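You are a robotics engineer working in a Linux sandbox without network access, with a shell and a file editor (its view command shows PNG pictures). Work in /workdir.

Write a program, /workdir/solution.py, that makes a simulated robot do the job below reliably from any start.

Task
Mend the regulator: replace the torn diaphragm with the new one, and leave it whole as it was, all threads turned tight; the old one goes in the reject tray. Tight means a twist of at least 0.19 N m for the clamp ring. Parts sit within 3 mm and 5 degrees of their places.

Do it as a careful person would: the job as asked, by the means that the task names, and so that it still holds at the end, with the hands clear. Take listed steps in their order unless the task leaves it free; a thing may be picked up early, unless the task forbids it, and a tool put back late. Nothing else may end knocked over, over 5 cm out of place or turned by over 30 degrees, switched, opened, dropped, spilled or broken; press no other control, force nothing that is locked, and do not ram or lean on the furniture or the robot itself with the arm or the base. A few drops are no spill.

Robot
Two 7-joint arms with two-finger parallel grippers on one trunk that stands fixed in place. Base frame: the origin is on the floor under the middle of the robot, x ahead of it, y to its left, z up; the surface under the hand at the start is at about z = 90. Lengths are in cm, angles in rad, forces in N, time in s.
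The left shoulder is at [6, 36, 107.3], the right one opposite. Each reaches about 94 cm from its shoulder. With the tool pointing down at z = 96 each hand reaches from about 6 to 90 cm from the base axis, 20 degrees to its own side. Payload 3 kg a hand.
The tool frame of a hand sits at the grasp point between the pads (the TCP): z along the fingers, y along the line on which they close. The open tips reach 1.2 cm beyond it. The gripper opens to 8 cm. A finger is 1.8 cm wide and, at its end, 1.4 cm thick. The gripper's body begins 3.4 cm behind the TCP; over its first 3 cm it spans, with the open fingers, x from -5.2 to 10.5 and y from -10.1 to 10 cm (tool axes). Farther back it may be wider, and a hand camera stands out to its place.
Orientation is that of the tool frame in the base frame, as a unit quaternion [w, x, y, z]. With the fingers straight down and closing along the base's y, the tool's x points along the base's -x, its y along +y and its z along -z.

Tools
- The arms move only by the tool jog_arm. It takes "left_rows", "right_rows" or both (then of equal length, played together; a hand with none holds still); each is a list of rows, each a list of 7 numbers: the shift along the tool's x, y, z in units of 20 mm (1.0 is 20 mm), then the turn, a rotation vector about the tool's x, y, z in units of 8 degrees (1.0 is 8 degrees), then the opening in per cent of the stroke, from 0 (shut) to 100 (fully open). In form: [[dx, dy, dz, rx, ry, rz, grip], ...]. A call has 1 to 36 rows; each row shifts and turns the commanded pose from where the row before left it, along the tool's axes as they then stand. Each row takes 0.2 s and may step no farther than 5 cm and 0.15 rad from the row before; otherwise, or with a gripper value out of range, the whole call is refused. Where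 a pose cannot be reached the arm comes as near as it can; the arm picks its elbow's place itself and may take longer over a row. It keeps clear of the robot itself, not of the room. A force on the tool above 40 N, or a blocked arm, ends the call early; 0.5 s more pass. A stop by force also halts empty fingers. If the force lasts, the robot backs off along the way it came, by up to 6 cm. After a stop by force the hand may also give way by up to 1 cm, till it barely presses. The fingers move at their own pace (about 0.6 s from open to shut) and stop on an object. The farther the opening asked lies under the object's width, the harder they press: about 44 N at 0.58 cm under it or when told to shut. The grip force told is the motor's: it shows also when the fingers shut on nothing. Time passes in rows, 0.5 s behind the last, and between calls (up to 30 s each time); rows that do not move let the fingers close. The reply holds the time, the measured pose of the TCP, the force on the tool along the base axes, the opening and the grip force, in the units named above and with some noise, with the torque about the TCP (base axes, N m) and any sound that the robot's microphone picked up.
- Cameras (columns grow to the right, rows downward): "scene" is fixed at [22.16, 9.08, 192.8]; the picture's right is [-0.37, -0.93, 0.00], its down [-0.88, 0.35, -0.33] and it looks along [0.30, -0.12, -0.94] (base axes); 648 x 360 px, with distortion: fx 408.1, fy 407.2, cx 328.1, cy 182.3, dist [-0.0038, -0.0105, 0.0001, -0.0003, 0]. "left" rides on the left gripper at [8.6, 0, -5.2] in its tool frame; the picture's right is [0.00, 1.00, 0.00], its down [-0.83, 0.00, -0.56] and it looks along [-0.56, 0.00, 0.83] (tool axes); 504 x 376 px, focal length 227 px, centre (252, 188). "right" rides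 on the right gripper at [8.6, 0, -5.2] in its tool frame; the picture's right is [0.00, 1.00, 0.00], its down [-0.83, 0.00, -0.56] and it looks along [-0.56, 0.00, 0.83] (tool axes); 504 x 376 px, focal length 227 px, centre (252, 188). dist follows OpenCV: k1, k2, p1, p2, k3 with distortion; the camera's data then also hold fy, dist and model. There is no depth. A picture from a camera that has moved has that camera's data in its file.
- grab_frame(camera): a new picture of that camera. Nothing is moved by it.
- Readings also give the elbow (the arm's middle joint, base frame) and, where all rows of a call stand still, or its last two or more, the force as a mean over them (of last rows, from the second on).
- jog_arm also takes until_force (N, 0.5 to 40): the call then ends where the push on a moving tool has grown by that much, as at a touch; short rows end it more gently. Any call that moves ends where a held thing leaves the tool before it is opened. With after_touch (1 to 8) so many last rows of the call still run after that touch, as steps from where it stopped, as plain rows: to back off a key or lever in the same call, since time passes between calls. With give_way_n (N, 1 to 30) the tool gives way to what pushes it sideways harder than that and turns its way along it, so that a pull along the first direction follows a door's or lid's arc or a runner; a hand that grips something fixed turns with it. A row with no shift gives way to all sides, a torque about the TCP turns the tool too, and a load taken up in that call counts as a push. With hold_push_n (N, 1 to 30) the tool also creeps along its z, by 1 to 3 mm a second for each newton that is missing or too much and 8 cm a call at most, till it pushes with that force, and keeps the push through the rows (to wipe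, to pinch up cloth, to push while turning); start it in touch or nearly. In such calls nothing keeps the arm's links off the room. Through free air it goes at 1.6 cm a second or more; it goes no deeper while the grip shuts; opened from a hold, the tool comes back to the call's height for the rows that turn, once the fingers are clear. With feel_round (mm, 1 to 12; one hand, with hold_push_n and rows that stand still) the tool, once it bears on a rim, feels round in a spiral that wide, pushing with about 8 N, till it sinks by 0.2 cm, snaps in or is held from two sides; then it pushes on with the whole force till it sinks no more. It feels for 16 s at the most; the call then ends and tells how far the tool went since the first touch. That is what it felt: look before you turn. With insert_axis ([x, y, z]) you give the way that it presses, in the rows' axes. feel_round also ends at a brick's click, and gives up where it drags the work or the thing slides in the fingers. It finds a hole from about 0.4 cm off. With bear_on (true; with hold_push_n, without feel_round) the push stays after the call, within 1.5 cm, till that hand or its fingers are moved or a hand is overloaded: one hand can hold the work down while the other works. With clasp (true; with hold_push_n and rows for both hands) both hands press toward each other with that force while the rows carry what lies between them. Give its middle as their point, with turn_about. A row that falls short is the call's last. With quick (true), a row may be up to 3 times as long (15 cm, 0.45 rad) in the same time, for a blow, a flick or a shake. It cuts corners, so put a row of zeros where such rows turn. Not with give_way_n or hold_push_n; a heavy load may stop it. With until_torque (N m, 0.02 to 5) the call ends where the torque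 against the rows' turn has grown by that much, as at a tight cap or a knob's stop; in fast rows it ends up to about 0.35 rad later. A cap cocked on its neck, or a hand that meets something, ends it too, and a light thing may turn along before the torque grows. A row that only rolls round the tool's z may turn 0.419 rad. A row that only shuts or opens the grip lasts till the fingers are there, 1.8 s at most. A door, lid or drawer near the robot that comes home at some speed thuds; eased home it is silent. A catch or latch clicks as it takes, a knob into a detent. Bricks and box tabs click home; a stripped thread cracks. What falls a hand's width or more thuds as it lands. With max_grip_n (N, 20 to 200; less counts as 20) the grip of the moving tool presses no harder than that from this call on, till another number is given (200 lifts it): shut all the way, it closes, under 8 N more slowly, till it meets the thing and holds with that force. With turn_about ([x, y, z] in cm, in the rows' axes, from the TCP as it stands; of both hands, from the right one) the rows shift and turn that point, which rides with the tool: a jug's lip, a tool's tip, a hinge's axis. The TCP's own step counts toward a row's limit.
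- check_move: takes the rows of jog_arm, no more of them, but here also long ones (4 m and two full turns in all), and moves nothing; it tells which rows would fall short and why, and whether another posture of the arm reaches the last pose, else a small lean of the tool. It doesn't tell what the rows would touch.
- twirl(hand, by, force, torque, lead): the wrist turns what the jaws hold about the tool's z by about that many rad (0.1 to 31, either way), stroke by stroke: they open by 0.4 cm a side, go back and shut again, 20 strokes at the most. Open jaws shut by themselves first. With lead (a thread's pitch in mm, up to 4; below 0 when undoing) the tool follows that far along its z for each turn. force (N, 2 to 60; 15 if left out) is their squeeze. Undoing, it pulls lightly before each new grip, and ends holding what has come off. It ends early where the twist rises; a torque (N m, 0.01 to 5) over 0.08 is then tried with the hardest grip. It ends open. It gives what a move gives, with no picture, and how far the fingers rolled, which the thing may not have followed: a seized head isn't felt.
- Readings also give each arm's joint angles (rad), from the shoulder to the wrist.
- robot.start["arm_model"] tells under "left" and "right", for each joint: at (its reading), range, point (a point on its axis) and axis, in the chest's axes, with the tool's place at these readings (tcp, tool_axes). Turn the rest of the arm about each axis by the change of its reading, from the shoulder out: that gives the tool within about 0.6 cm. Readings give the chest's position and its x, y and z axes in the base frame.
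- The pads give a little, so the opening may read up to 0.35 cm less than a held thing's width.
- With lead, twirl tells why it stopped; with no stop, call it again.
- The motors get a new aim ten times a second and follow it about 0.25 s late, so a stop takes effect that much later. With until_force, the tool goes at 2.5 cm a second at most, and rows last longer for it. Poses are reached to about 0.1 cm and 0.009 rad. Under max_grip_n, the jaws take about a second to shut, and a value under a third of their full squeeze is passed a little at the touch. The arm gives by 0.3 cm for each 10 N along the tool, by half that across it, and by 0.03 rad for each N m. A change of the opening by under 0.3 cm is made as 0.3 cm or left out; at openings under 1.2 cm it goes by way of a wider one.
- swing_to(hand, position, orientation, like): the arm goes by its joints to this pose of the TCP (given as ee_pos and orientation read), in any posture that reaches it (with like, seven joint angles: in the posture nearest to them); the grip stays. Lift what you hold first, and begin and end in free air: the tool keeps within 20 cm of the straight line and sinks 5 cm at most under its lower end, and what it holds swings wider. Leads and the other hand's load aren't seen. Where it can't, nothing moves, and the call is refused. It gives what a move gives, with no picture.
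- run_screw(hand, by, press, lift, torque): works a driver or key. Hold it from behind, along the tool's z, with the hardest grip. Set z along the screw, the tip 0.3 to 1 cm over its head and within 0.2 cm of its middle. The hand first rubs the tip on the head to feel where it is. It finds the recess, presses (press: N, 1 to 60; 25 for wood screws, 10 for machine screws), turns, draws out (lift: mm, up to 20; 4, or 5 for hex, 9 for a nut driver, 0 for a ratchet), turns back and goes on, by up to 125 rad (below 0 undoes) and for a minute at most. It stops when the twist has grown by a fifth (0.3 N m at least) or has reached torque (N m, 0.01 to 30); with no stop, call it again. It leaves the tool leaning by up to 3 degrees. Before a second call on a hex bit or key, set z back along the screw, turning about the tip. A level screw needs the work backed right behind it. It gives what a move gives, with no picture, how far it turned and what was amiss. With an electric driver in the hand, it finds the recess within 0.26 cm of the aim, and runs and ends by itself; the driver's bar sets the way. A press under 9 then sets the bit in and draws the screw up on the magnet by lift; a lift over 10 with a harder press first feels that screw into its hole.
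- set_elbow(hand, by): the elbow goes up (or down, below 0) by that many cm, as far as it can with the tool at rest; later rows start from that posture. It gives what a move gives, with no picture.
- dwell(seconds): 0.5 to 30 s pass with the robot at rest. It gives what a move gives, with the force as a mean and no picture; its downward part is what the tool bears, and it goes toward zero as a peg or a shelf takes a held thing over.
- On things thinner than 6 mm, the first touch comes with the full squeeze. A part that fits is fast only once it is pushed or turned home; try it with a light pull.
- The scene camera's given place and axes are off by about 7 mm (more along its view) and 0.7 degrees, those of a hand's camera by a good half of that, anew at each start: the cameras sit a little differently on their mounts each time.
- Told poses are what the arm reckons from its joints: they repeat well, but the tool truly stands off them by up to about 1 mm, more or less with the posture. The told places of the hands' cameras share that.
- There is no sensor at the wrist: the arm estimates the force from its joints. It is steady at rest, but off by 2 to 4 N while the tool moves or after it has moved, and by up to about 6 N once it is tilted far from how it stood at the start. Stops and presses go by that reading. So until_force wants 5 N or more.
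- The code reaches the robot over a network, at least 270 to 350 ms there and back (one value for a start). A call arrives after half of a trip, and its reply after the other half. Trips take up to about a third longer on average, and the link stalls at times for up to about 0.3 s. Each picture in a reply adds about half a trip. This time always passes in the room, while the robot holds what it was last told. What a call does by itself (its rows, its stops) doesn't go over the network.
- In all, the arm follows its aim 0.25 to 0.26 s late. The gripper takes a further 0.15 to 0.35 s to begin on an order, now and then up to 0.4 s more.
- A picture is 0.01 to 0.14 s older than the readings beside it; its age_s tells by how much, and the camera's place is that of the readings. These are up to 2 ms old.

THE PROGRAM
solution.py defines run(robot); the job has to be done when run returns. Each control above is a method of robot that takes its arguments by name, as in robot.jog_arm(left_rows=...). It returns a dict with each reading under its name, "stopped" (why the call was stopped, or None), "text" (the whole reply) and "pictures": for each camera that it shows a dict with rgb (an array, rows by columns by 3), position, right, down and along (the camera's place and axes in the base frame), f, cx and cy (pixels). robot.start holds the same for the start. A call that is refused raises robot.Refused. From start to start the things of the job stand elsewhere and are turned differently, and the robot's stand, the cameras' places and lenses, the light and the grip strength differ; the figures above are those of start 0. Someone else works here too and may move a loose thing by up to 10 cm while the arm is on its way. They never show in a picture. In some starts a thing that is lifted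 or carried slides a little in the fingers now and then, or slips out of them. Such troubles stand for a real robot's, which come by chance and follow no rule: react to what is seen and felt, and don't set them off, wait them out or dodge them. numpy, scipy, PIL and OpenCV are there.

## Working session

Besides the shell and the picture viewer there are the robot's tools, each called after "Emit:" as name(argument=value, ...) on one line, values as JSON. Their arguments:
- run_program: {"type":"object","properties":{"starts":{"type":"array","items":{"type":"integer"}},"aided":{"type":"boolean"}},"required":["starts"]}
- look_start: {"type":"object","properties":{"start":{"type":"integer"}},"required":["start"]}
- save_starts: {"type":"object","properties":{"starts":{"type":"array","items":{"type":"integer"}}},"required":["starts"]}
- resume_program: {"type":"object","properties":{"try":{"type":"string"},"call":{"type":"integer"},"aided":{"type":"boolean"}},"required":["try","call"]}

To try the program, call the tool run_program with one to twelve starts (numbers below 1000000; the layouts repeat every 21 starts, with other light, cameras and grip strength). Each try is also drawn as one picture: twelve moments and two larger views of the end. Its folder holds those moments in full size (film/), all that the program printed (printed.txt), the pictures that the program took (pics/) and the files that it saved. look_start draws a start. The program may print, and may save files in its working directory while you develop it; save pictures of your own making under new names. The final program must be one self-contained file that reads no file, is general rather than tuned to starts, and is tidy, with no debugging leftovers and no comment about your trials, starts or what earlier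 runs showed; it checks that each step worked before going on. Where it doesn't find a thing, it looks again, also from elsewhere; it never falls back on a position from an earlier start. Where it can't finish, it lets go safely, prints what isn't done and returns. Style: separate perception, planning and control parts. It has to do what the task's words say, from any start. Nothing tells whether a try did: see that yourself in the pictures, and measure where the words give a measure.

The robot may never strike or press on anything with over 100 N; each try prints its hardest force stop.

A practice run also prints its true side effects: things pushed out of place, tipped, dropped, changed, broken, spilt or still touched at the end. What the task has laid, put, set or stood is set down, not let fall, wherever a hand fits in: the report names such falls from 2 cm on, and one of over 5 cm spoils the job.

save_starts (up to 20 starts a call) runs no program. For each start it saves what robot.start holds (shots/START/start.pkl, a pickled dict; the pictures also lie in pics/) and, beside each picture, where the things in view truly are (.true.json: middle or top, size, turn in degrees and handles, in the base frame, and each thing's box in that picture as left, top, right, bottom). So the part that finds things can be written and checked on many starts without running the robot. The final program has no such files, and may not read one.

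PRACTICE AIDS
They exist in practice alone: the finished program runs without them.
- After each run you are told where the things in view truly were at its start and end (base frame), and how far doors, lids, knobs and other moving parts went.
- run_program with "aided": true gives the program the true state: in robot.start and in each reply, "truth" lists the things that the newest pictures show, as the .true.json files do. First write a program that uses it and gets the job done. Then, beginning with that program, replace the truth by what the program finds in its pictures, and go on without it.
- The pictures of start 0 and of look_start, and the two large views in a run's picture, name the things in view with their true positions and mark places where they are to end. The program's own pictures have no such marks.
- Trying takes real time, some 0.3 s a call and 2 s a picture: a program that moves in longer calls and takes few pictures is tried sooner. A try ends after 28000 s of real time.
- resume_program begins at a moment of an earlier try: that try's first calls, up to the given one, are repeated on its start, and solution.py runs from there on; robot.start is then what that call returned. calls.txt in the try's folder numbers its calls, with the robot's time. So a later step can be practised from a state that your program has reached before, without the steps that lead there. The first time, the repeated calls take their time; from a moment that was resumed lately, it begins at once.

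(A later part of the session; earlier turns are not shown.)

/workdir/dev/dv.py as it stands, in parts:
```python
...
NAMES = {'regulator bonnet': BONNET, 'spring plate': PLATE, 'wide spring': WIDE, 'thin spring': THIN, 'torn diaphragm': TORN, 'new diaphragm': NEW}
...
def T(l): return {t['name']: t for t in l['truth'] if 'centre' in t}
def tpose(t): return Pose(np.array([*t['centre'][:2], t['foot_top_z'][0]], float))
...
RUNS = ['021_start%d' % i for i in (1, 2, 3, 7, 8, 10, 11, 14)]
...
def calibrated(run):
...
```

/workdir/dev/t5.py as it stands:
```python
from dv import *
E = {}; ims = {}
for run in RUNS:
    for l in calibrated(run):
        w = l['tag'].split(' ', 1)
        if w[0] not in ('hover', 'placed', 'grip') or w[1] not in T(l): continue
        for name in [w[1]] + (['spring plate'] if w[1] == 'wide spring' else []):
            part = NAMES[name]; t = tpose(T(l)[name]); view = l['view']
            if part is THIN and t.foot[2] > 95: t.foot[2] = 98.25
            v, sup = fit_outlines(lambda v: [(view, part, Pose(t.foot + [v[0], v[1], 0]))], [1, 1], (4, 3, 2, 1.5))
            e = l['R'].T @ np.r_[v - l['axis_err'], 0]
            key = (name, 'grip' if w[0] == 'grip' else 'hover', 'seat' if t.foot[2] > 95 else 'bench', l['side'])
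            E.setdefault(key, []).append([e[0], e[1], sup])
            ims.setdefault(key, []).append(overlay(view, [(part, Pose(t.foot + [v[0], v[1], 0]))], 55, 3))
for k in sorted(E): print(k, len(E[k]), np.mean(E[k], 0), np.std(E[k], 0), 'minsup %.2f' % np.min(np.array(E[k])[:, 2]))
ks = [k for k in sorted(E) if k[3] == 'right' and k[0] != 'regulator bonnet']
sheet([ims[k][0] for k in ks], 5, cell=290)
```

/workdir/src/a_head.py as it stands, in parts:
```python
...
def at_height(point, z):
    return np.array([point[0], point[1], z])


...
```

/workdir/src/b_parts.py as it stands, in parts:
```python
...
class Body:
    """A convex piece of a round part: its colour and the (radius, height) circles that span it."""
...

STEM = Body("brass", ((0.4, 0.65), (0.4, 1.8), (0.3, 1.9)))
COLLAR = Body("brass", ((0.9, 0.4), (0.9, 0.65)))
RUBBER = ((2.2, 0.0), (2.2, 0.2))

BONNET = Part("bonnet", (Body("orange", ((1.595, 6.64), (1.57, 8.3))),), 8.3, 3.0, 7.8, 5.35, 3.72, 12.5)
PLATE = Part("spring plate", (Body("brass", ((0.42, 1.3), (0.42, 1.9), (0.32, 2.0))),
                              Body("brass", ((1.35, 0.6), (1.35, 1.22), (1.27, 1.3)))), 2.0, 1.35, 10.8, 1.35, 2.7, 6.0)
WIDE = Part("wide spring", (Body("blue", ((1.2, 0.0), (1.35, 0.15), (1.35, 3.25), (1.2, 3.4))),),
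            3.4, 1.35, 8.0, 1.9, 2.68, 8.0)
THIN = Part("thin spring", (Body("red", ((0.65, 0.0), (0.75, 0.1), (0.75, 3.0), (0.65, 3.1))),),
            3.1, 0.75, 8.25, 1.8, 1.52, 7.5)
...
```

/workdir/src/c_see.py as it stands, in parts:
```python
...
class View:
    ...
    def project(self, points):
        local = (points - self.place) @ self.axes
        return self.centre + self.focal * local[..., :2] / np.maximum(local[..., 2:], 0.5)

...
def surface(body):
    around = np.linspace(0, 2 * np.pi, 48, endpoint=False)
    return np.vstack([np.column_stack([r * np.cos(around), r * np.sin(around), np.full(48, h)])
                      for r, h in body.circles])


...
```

```bash
cd /workdir; python3 - <<'EOF'
p='src/b_parts.py'
s=open(p).read()
s=s.replace('((0.4, 0.65), (0.4, 1.8), (0.3, 1.9))','((0.38, 0.65), (0.38, 1.84), (0.28, 1.94))').replace('((0.9, 0.4), (0.9, 0.65))','((0.93, 0.47), (0.9, 0.6))').replace('((2.2, 0.0), (2.2, 0.2))','((2.21, 0.0), (2.21, 0.24))')
s=s.replace('((0.42, 1.3), (0.42, 1.9), (0.32, 2.0))','((0.42, 1.45), (0.42, 2.0), (0.32, 2.1))').replace('((1.35, 0.6), (1.35, 1.22), (1.27, 1.3))','((1.37, 0.69), (1.37, 1.35), (1.27, 1.45))')
s=s.replace('((1.2, 0.0), (1.35, 0.15), (1.35, 3.25), (1.2, 3.4))','((1.22, -0.08), (1.34, 0.04), (1.34, 3.33), (1.22, 3.45))').replace('((0.65, 0.0), (0.75, 0.1), (0.75, 3.0), (0.65, 3.1))','((0.67, -0.04), (0.75, 0.04), (0.75, 3.1), (0.67, 3.18))')
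open(p,'w').write(s)
EOF
cd dev; python3 t5.py | grep -v grip | cut -c1-120; cat > t7.py <<'EOF'
from dv import *
D = {}
def add(k, view, poly, minus=(), erode=2):
    m = np.zeros(view.rgb.shape[:2], np.uint8); cv2.fillConvexPoly(m, cv2.convexHull(poly.astype(np.int32)), 1)
    m = cv2.erode(m, np.ones((2 * erode + 1,) * 2, np.uint8))
    for q in minus: cv2.fillConvexPoly(m, cv2.convexHull(q.astype(np.int32)), 0)
    px = view.rgb[m > 0]
    if len(px): D.setdefault(k, []).append(px[np.random.choice(len(px), 200)])
for run in RUNS:
    L = calibrated(run); ax = tpose(T(L[0])['regulator bonnet']).foot
    for l in L:
        w = l['tag'].split(' ', 1); view = l['view']
        if w[0] in ('hover', 'placed', 'held') and w[1] in T(l):
            for name in [w[1]] + (['spring plate'] if w[1] == 'wide spring' and w[0] != 'held' else []):
                part = NAMES[name]; t = tpose(T(l)[name]); body = part.bodies[-1]
                P = lambda b: view.project(t.foot + surface(b))
                minus = [P(Body('', ((1.5, .3), (1.5, .5), (.5, 2))))] if 'diaph' in name else [P(Body('', ((1.5, 3.4), (1.5, 4.3))))] if part is WIDE else []
                if 'diaph' in name and w[0] == 'held': continue
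                add(name + ('/seat' if 'diaph' in name and t.foot[2] > 95 else ''), view, P(body), minus)
                if 'diaph' in name: add('collar', view, P(COLLAR), erode=1)
                if t.foot[2] < 90.1: add('bench', view, view.project(t.foot + surface(Body('', ((4.5, 0),)))), [P(Body('', ((3.2, 0), (part.radius + .4, part.height + 2))))])
        if w[0] in ('survey0', 'survey1', 'empty'):
            add('base', view, view.project(ax + np.array([[-5, -5, -6.6], [-3.5, -5, -6.6], [-3.5, -3, -6.6], [-5, -3, -6.6]])), erode=0)
        if w[0] in ('survey1', 'tray2') and 'reject tray' in T(l):
            c = at_height(T(l)['reject tray']['centre'], 90.4); add('tray', view, view.project(c + np.array([[-4, -5, 0], [-4, 5, 0], [4, 5, 0], [4, -5, 0]])))
for k, d in D.items():
    d = np.vstack(d); hsv = cv2.cvtColor(d[None].astype(np.float32), cv2.COLOR_RGB2HSV)[0]
    h = (hsv[:, 0] + 60) % 360 - 60
    q = [3, 15, 50, 85, 97]
    print('%-20s' % k, 'H', np.percentile(h, q).round(), 'S', np.percentile(hsv[:, 1], q), 'V', np.percentile(hsv[:, 2], q))
EOF
python3 t7.py; grep -n "check_move" -A2 e*.py | head; grep -ih -m3 "fall short\|reach" ../runs/00[45]*/printed.txt | cut -c1-500
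```

```text
('new diaphragm', 'hover', 'bench', 'right') 12 [-0.    0.01  0.92] [0.03 0.03 0.01] minsup 0.90
('new diaphragm', 'hover', 'seat', 'right') 7 [-0.01 -0.01  0.53] [0.04 0.03 0.04] minsup 0.48
('regulator bonnet', 'hover', 'bench', 'right') 14 [ 0.03 -0.    1.  ] [0.02 0.02 0.  ] minsup 1.00
('regulator bonnet', 'hover', 'seat', 'right') 14 [-0.03  0.    1.  ] [0.02 0.02 0.01] minsup 0.97
('spring plate', 'hover', 'bench', 'right') 14 [-0.01  0.02  0.77] [0.04 0.05 0.04] minsup 0.68
('spring plate', 'hover', 'seat', 'right') 14 [-0.    0.01  0.77] [0.02 0.02 0.03] minsup 0.73
('thin spring', 'hover', 'bench', 'right') 15 [-0.02 -0.01  1.  ] [0.02 0.03 0.  ] minsup 1.00
('thin spring', 'hover', 'seat', 'right') 14 [-0.04 -0.01  0.96] [0.03 0.03 0.03] minsup 0.89
('torn diaphragm', 'hover', 'bench', 'left') 12 [ 0.02 -0.03  0.55] [0.07 0.05 0.2 ] minsup 0.29
('torn diaphragm', 'hover', 'bench', 'right') 7 [ 0.01 -0.    0.82] [0.04 0.04 0.03] minsup 0.76
('torn diaphragm', 'hover', 'seat', 'right') 7 [-0.01  0.    0.48] [0.03 0.01 0.02] minsup 0.46
('wide spring', 'hover', 'bench', 'right') 14 [ 0.02 -0.01  0.58] [0.03 0.03 0.01] minsup 0.56
('wide spring', 'hover', 'seat', 'right') 14 [0.05 0.   0.56] [0.03 0.02 0.05] minsup 0.42
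base                 H [209. 211. 213. 214. 215.] S [0.41 0.46 0.5  0.53 0.55] V [0.45 0.49 0.56 0.73 0.81]
tray                 H [-2. -2. -0.  1.  1.] S [0.52 0.55 0.63 0.71 0.73] V [0.98 1.16 1.41 1.68 1.8 ]
regulator bonnet     H [17. 20. 21. 22. 23.] S [0.64 0.8  0.85 0.87 0.89] V [1.04 1.25 1.46 1.66 1.8 ]
bench                H [  4.  66. 164. 213. 251.] S [0.   0.01 0.02 0.04 0.07] V [0.61 0.8  0.96 1.05 1.16]
wide spring          H [218. 220. 221. 224. 238.] S [0.09 0.56 0.68 0.76 0.85] V [0.36 0.65 0.92 1.15 1.36]
spring plate         H [37. 39. 41. 45. 49.] S [0.49 0.59 0.68 0.78 0.87] V [0.46 0.56 0.69 1.   1.59]
thin spring          H [-2.  0.  1.  3.  6.] S [0.19 0.56 0.69 0.77 0.87] V [0.29 0.53 0.9  1.15 1.33]
torn diaphragm/seat  H [24. 26. 27. 29. 32.] S [0.25 0.38 0.45 0.5  0.55] V [0.33 0.54 0.66 0.83 0.93]
collar               H [35. 37. 38. 41. 44.] S [0.44 0.55 0.7  0.79 0.86] V [0.51 0.62 0.79 1.19 1.74]
torn diaphragm       H [24. 26. 28. 30. 31.] S [0.34 0.39 0.44 0.47 0.53] V [0.42 0.77 0.98 1.06 1.21]
new diaphragm        H [-52. -18. 191. 275. 294.] S [0.01 0.02 0.05 0.08 0.12] V [0.17 0.21 0.25 0.28 0.33]
new diaphragm/seat   H [-45.  21. 186. 260. 287.] S [0.01 0.03 0.06 0.12 0.21] V [0.11 0.13 0.18 0.27 0.6 ]
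e2.py:29:        print(robot.check_move(left_rows=path_rows(a.p, a.R, poses))['text'])
left hand would fall short: row 15, 16, 17, 18, 19, 20, 21 (row 15: the arm is stretched; short by 0.1 cm and 0.07 rad; no clear posture reaches the last pose from here)
every row is in reach
```

```bash
cd /workdir && ls -la src dev | head -80 && cat src/a_head.py src/b_parts.py
```

```text
dev:
total 144
drwxr-xr-x 2 agent agent  4096 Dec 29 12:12 .
drwxr-xr-x 8 agent agent  4096 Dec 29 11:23 ..
-rw-r--r-- 1 agent agent  3007 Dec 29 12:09 dv.py
-rw-r--r-- 1 agent agent  1036 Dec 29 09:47 e1.py
-rw-r--r-- 1 agent agent   511 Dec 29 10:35 e10.py
-rw-r--r-- 1 agent agent   910 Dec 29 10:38 e11.py
-rw-r--r-- 1 agent agent   990 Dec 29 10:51 e12.py
-rw-r--r-- 1 agent agent  1107 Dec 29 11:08 e13.py
-rw-r--r-- 1 agent agent   829 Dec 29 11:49 e14.py
-rw-r--r-- 1 agent agent  1166 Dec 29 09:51 e2.py
-rw-r--r-- 1 agent agent   957 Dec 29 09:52 e3.py
-rw-r--r-- 1 agent agent   760 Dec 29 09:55 e4.py
-rw-r--r-- 1 agent agent  1912 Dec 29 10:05 e5.py
-rw-r--r-- 1 agent agent  1627 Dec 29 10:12 e6.py
-rw-r--r-- 1 agent agent   552 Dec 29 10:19 e7.py
-rw-r--r-- 1 agent agent  1013 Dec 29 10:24 e8.py
-rw-r--r-- 1 agent agent  1406 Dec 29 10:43 e9.py
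-rw-r--r-- 1 agent agent  2648 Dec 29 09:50 kin.py
-rw-r--r-- 1 agent agent   968 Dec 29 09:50 kin2.py
-rw-r--r-- 1 agent agent  3480 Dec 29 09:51 lib0.py
-rw-r--r-- 1 agent agent  5378 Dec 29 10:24 lib1.py
-rw-r--r-- 1 agent agent   399 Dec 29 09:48 mont.py
-rw-r--r-- 1 agent agent   675 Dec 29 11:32 sk_parts.py
-rw-r--r-- 1 agent agent 17616 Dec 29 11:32 sk_rest.py
-rw-r--r-- 1 agent agent   745 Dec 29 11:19 t1.py
-rw-r--r-- 1 agent agent   926 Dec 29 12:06 t2.py
-rw-r--r-- 1 agent agent  1937 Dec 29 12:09 t3.py
-rw-r--r-- 1 agent agent  2153 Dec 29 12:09 t4.py
-rw-r--r-- 1 agent agent  1112 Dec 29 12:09 t5.py
-rw-r--r-- 1 agent agent  2641 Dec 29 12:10 t6.py
-rw-r--r-- 1 agent agent  2198 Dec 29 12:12 t7.py

src:
total 24
drwxr-xr-x 2 agent agent 4096 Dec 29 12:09 .
drwxr-xr-x 8 agent agent 4096 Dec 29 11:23 ..
-rw-r--r-- 1 agent agent 2306 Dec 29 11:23 a_head.py
-rw-r--r-- 1 agent agent 1595 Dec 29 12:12 b_parts.py
-rw-r--r-- 1 agent agent 8038 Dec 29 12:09 c_see.py
"""Replace the torn diaphragm of a pressure regulator.

The left hand turns the clamp ring from the side and takes the old diaphragm to the tray.
The right hand lifts the parts off, sets them on the bench and puts them back.
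Lengths are in cm and angles in degrees, in the robot's base frame.
"""
from dataclasses import dataclass, field

import cv2
import numpy as np
from scipy.optimize import least_squares
from scipy.spatial.transform import Rotation

# ======================================================================================
# Geometry and the things of the job
# ======================================================================================

BENCH = 90.0
UP = np.array([0.0, 0.0, 1.0])


class Unfinished(Exception):
    """The job cannot go on."""


def unit(vector):
    return vector / np.linalg.norm(vector)


def turn(axis, degrees):
    return Rotation.from_rotvec(np.radians(degrees) * np.asarray(axis, float)).as_matrix()


def heading(degrees):
    return np.array([np.cos(np.radians(degrees)), np.sin(np.radians(degrees)), 0.0])


def bearing(vector):
    return float(np.degrees(np.arctan2(vector[1], vector[0])))


def angle_between(a, b):
    return float(np.degrees(np.arccos(np.clip(np.dot(a, b), -1.0, 1.0))))


def at_height(point, z):
    return np.array([point[0], point[1], z])


def from_above(azimuth, tilt=0.0):
    """Tool pointing down, its camera looking along the azimuth; tilt swings the fingers that way."""
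    return turn(UP, azimuth) @ turn([0, 1, 0], -tilt) @ np.diag([-1.0, 1.0, -1.0])


def from_side(azimuth, pitch):
    """Tool pointing along the azimuth and down by the pitch, its camera on top."""
    return from_above(azimuth + 180.0, pitch - 90.0)


@dataclass
class Pose:
    """Place of a round part: the middle of its foot and the direction of its axis."""
    foot: np.ndarray
    axis: np.ndarray = field(default_factory=UP.copy)

    @property
    def tilt(self):
        return angle_between(self.axis, UP)

    def point(self, height):
        return self.foot + height * self.axis

    def to_tool(self, position, rotation):
        return Pose(rotation.T @ (self.foot - position), rotation.T @ self.axis)

    def to_base(self, position, rotation):
        return Pose(position + rotation @ self.foot, rotation @ self.axis)


@dataclass(frozen=True, eq=False)
class Body:
    """A convex piece of a round part: its colour and the (radius, height) circles that span it."""
    colour: str
    circles: tuple


@dataclass(frozen=True, eq=False)
class Part:
    name: str
    bodies: tuple   # what the camera sees of it, topmost first
    height: float
    radius: float
    seat: float     # height of its foot over the bench when it is in the regulator
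    grip: float     # height of the grasp point over its foot
    width: float    # the jaws' opening when they hold it there
    hover: float    # height over its foot from which the hand looks at it


STEM = Body("brass", ((0.38, 0.65), (0.38, 1.84), (0.28, 1.94)))
COLLAR = Body("brass", ((0.93, 0.47), (0.9, 0.6)))
RUBBER = ((2.21, 0.0), (2.21, 0.24))

BONNET = Part("bonnet", (Body("orange", ((1.595, 6.64), (1.57, 8.3))),), 8.3, 3.0, 7.8, 5.35, 3.72, 12.5)
PLATE = Part("spring plate", (Body("brass", ((0.42, 1.45), (0.42, 2.0), (0.32, 2.1))),
                              Body("brass", ((1.37, 0.69), (1.37, 1.35), (1.27, 1.45)))), 2.0, 1.35, 10.8, 1.35, 2.7, 6.0)
WIDE = Part("wide spring", (Body("blue", ((1.22, -0.08), (1.34, 0.04), (1.34, 3.33), (1.22, 3.45))),),
            3.4, 1.35, 8.0, 1.9, 2.68, 8.0)
THIN = Part("thin spring", (Body("red", ((0.67, -0.04), (0.75, 0.04), (0.75, 3.1), (0.67, 3.18))),),
            3.1, 0.75, 8.25, 1.8, 1.52, 7.5)
TORN = Part("torn diaphragm", (STEM, COLLAR, Body("brown", RUBBER)), 1.9, 2.2, 7.6, 2.05, 0.76, 7.5)
NEW = Part("new diaphragm", (STEM, COLLAR, Body("black", RUBBER)), 1.9, 2.2, 7.6, 2.05, 0.76, 7.5)
```

```bash
cd /workdir && cat src/c_see.py && cat dev/dv.py
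```

```text
# ======================================================================================
# Perception
# ======================================================================================

CAMERA_PLACE = np.array([8.65, 0.0, -5.2])
CAMERA_AXES = np.array([[0.0, -0.8268, -0.5625], [1.0, 0.0, 0.0], [0.0, -0.5625, 0.8268]])

# Weights on red, green and blue under which each colour stands out from what is around it.
CONTRAST = {
    "orange": (1.0, 0.0, -1.0),
    "brass": (0.7, 0.3, -1.0),
    "red": (1.0, -1.0, 0.0),
    "blue": (-1.0, 0.0, 1.0),
    "brown": (0.0, -0.3, -0.7),
    "black": (-0.33, -0.33, -0.33),
}


class View:
    """A hand camera's picture, balanced so that the bench is grey of brightness one."""

    def __init__(self, picture, opening, cast, mount):
        rgb = cv2.GaussianBlur(picture["rgb"].astype(np.float32), (0, 0), 0.6) / cast
        self.rgb = (rgb / np.median(rgb)).astype(np.float32)
        self.focal, self.centre = picture["f"], np.array([picture["cx"], picture["cy"]]) - 0.5
        self.opening = opening
        self.told_place = np.array(picture["position"], float)
        self.told_axes = np.column_stack([picture[name] for name in ("right", "down", "along")])
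        self.tool_rotation = self.told_axes @ CAMERA_AXES.T
        self.tool_position = self.told_place - self.tool_rotation @ CAMERA_PLACE
        self.remount(mount)

    def remount(self, mount):
        """Correct the told camera pose by a shift and a turn (degrees) in the camera's axes."""
        self.place = self.told_place + self.told_axes @ mount[:3]
        self.axes = self.told_axes @ Rotation.from_rotvec(np.radians(mount[3:])).as_matrix()

    def project(self, points):
        local = (points - self.place) @ self.axes
        return self.centre + self.focal * local[..., :2] / np.maximum(local[..., 2:], 0.5)

    def on_level(self, pixels, z):
        """Where the rays through these pixels meet the height z."""
        flat = (np.asarray(pixels, float) - self.centre) / self.focal
        rays = np.concatenate([flat, np.ones_like(flat[..., :1])], axis=-1) @ self.axes.T
        return self.place + rays * (z - self.place[2]) / np.minimum(rays[..., 2:], -1e-3)

    def shows(self, points):
        """Which points lie in the picture and are not behind a finger."""
        pixels = self.project(points)
        seen = np.all((pixels > 2) & (pixels < np.array(self.rgb.shape[1::-1]) - 3), axis=-1)
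        eye = (self.place - self.tool_position) @ self.tool_rotation
        rays = (points - self.place) @ self.tool_rotation + 1e-9
        for low, high in finger_boxes(self.opening):
            first, second = (low - eye) / rays, (high - eye) / rays
            enter, leave = np.minimum(first, second).max(axis=-1), np.maximum(first, second).min(axis=-1)
            seen &= ~((enter < leave) & (enter < 1.0))
        return seen

    def contrast(self, colour):
        return self.rgb @ np.array(CONTRAST[colour], np.float32)


def finger_boxes(opening):
    """The two fingers as boxes in the tool frame: a pad and a stem that slants outward."""
    boxes = []
    for low, high, inner, outer in ((-0.6, 1.2, 0.0, 1.4), (-1.9, -0.6, 0.4, 2.6), (-3.4, -1.9, 1.2, 3.8)):
        inner, outer = inner + opening / 2, outer + opening / 2
        boxes += [((-0.9, inner, low), (0.9, outer, high)), ((-0.9, -outer, low), (0.9, -inner, high))]
    return np.array(boxes)


def sample(image, pixels):
    pixels = pixels.astype(np.float32).reshape(-1, pixels.shape[-2], 2)
    return cv2.remap(image, pixels, None, cv2.INTER_LINEAR, borderMode=cv2.BORDER_REPLICATE)


def frame_of(pose):
    """The smallest turn that takes the upward direction to the part's axis."""
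    hinge = np.cross(UP, pose.axis)
    return turn(unit(hinge + [1e-9, 0.0, 0.0]), pose.tilt)


def surface(body):
    around = np.linspace(0, 2 * np.pi, 48, endpoint=False)
    return np.vstack([np.column_stack([r * np.cos(around), r * np.sin(around), np.full(48, h)])
                      for r, h in body.circles])


def outlines(view, part, pose, covers=()):
    """Per body: points of its visible outline in the part's frame, their pixels and outward normals."""
    frame, covers, result = frame_of(pose), list(covers), []
    for body in part.bodies:
        local = surface(body)
        pixels = view.project(pose.foot + local @ frame.T)
        hull = cv2.convexHull(pixels.astype(np.float32), returnPoints=False).ravel()
        hull = np.append(hull, hull[0])
        run = np.append(0, np.cumsum(np.linalg.norm(np.diff(pixels[hull], axis=0), axis=1)))
        marks = np.linspace(0, run[-1], int(np.clip(run[-1] / 2.5, 16, 120)), endpoint=False)
        points = np.column_stack([np.interp(marks, run, local[hull, i]) for i in range(3)])
        world = pose.foot + points @ frame.T
        edge = view.project(world)
        along = np.roll(edge, -1, axis=0) - np.roll(edge, 1, axis=0)
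        normals = along[:, ::-1] * [1, -1] / (np.linalg.norm(along, axis=1, keepdims=True) + 1e-9)
        keep = view.shows(world)
        for cover in covers:
            keep &= np.array([cv2.pointPolygonTest(cover, (float(u), float(v)), True) < -1.5 for u, v in edge])
        covers.append(pixels[hull].astype(np.float32))
        if keep.any():
            result.append((body, points[keep], edge[keep], normals[keep]))
    return result


def find_edges(image, pixels, normals, reach):
    """Along each normal, the offset of the steepest fall of the image and how steep it is."""
    offsets = np.arange(-reach - 1.0, reach + 1.01, 0.5)
    profile = sample(image, pixels[:, None] + offsets[:, None] * normals[:, None])
    fall = profile[:, :-2] - profile[:, 2:]
    offsets = offsets[1:-1]
    best = 1 + np.argmax(fall[:, 1:-1] * (1 - 0.4 * (offsets[1:-1] / reach) ** 2), axis=1)
    before, peak, after = (fall[np.arange(len(best)), best + i] for i in (-1, 0, 1))
    between = np.clip(0.5 * (after - before) / np.maximum(2 * peak - before - after, 1e-6), -1, 1)
    return offsets[best] + 0.5 * between, peak


def fit_outlines(arrange, spread, reaches=(6, 3, 2, 1.5)):
    """Fit parameters so that the outlines of parts meet the edges in the pictures.

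    arrange(parameters) yields (view, part, pose); spread is how far each parameter may stray from zero.
    Returns the parameters and the share of the outline that an edge supports.
    """
    values, support = np.zeros(len(spread)), 0.0
    for reach in reaches:
        matches = []
        for index, (view, part, pose) in enumerate(arrange(values)):
            for body, points, pixels, normals in outlines(view, part, pose):
                offsets, steep = find_edges(view.contrast(body.colour), pixels, normals, reach)
                weight = np.clip((steep - 0.015) / 0.06, 0.0, 1.0)
                matches.append((index, points, normals, pixels + offsets[:, None] * normals, weight))
        if not matches:
            return values, 0.0

        def misses(trial):
            placed = {i: (view, pose.foot, frame_of(pose)) for i, (view, _, pose) in enumerate(arrange(trial))}
            gaps = []
            for i, points, normals, edges, _ in matches:
                view, foot, frame = placed[i]
                gaps.append(np.sum((view.project(foot + points @ frame.T) - edges) * normals, axis=1))
            return np.concatenate(gaps)

        weights = np.concatenate([match[-1] for match in matches])
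        slopes = np.column_stack([(misses(values + 1e-3 * step) - misses(values)) / 1e-3 for step in np.eye(len(values))])
        gaps, change = misses(values), np.zeros(len(values))
        for _ in range(8):
            trust = weights / (1 + ((gaps + slopes @ change) / (0.3 * reach)) ** 2)
            prior = 1.0 / np.square(spread)
            normal = (slopes.T * trust) @ slopes + np.diag(prior)
            change = -np.linalg.solve(normal, (slopes.T * trust) @ gaps + prior * values)
        values = values + change
        support = float(np.mean(weights * (np.abs(misses(values)) < 1.0)))
    return values, support
import sys, pickle, glob, numpy as np, cv2, types
from PIL import Image
np.set_printoptions(precision=2, suppress=True, linewidth=200)
src = ''.join(open(f).read() for f in sorted(glob.glob('/workdir/src/[a-z]_*.py')))
S = types.ModuleType('S'); sys.modules['S'] = S; exec(compile(src, 'S', 'exec'), S.__dict__)
globals().update({k: v for k, v in S.__dict__.items() if not k.startswith('__')})
NAMES = {'regulator bonnet': BONNET, 'spring plate': PLATE, 'wide spring': WIDE, 'thin spring': THIN, 'torn diaphragm': TORN, 'new diaphragm': NEW}
def load(run): return pickle.load(open(f'/workdir/runs/{run}/log.pkl', 'rb'))
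def T(l): return {t['name']: t for t in l['truth'] if 'centre' in t}
def tpose(t): return Pose(np.array([*t['centre'][:2], t['foot_top_z'][0]], float))
def cast_of(pic):
    c = np.median(pic['rgb'].reshape(-1, 3), axis=0); return (c / c.mean()).astype(np.float32)
def overlay(view, items, size=60, scale=4, centre=None):
    img = np.clip(view.rgb * 110, 0, 255).astype(np.uint8)
    part, pose = items[0]
    c = np.round(view.project(pose.point(np.mean([h for b in part.bodies for r, h in b.circles]))) if centre is None else centre).astype(int)
    pad = cv2.copyMakeBorder(img, 400, 400, 400, 400, cv2.BORDER_CONSTANT)
    c = np.clip(c, -200, 700)
    crop = cv2.resize(pad[c[1] + 400 - size:c[1] + 400 + size, c[0] + 400 - size:c[0] + 400 + size], None, fx=scale, fy=scale, interpolation=cv2.INTER_CUBIC)
    for part, pose in items:
        for body, pts, px, n in outlines(view, part, pose):
            for u in px: cv2.circle(crop, tuple(np.round((u - c + size + 0.5) * scale - 0.5).astype(int)), 1, (0, 255, 0), -1)
    return crop[::-1, ::-1]
def sheet(ims, cols, out='/tmp/m.png', cell=None):
    if cell: ims = [cv2.resize(np.ascontiguousarray(i), (cell, cell), interpolation=cv2.INTER_AREA) for i in ims]
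    h = max(i.shape[0] for i in ims); w = max(i.shape[1] for i in ims)
    W = np.zeros((h * ((len(ims) + cols - 1) // cols), w * cols, 3), np.uint8)
    for k, i in enumerate(ims): W[k // cols * h:k // cols * h + i.shape[0], k % cols * w:k % cols * w + i.shape[1]] = i
    Image.fromarray(W).save(out)
RUNS = ['021_start%d' % i for i in (1, 2, 3, 7, 8, 10, 11, 14)]
_C = {}
def calibrated(run):
    L = load(run); out = {}
    for side, tag in (('right', 'cal'), ('left', 'side')):
        ls = [l for l in L if l['tag'] == tag]
        if tag == 'side': ls = ls[1:5]
        cast = cast_of(L[0]['pic'] if side == 'right' else ls[0]['pic'])
        views = [View(l['pic'], l['w'], cast, np.zeros(6)) for l in ls]
        foot = tpose(T(L[0])['regulator bonnet']).foot
        def arrange(v):
            for view in views:
                view.remount(v[2:8]); yield view, BONNET, Pose(foot + [v[0], v[1], 0])
        v, sup = fit_outlines(arrange, [1, 1, .4, .4, 1, .5, .5, .5], (25, 12, 6, 3, 2, 1.5))
        out[side] = (cast, v[2:], v[:2])
    for l in L: l['view'] = View(l['pic'], l['w'], *out[l['side']][:2]); l['axis_err'] = out[l['side']][2]
    return L
```

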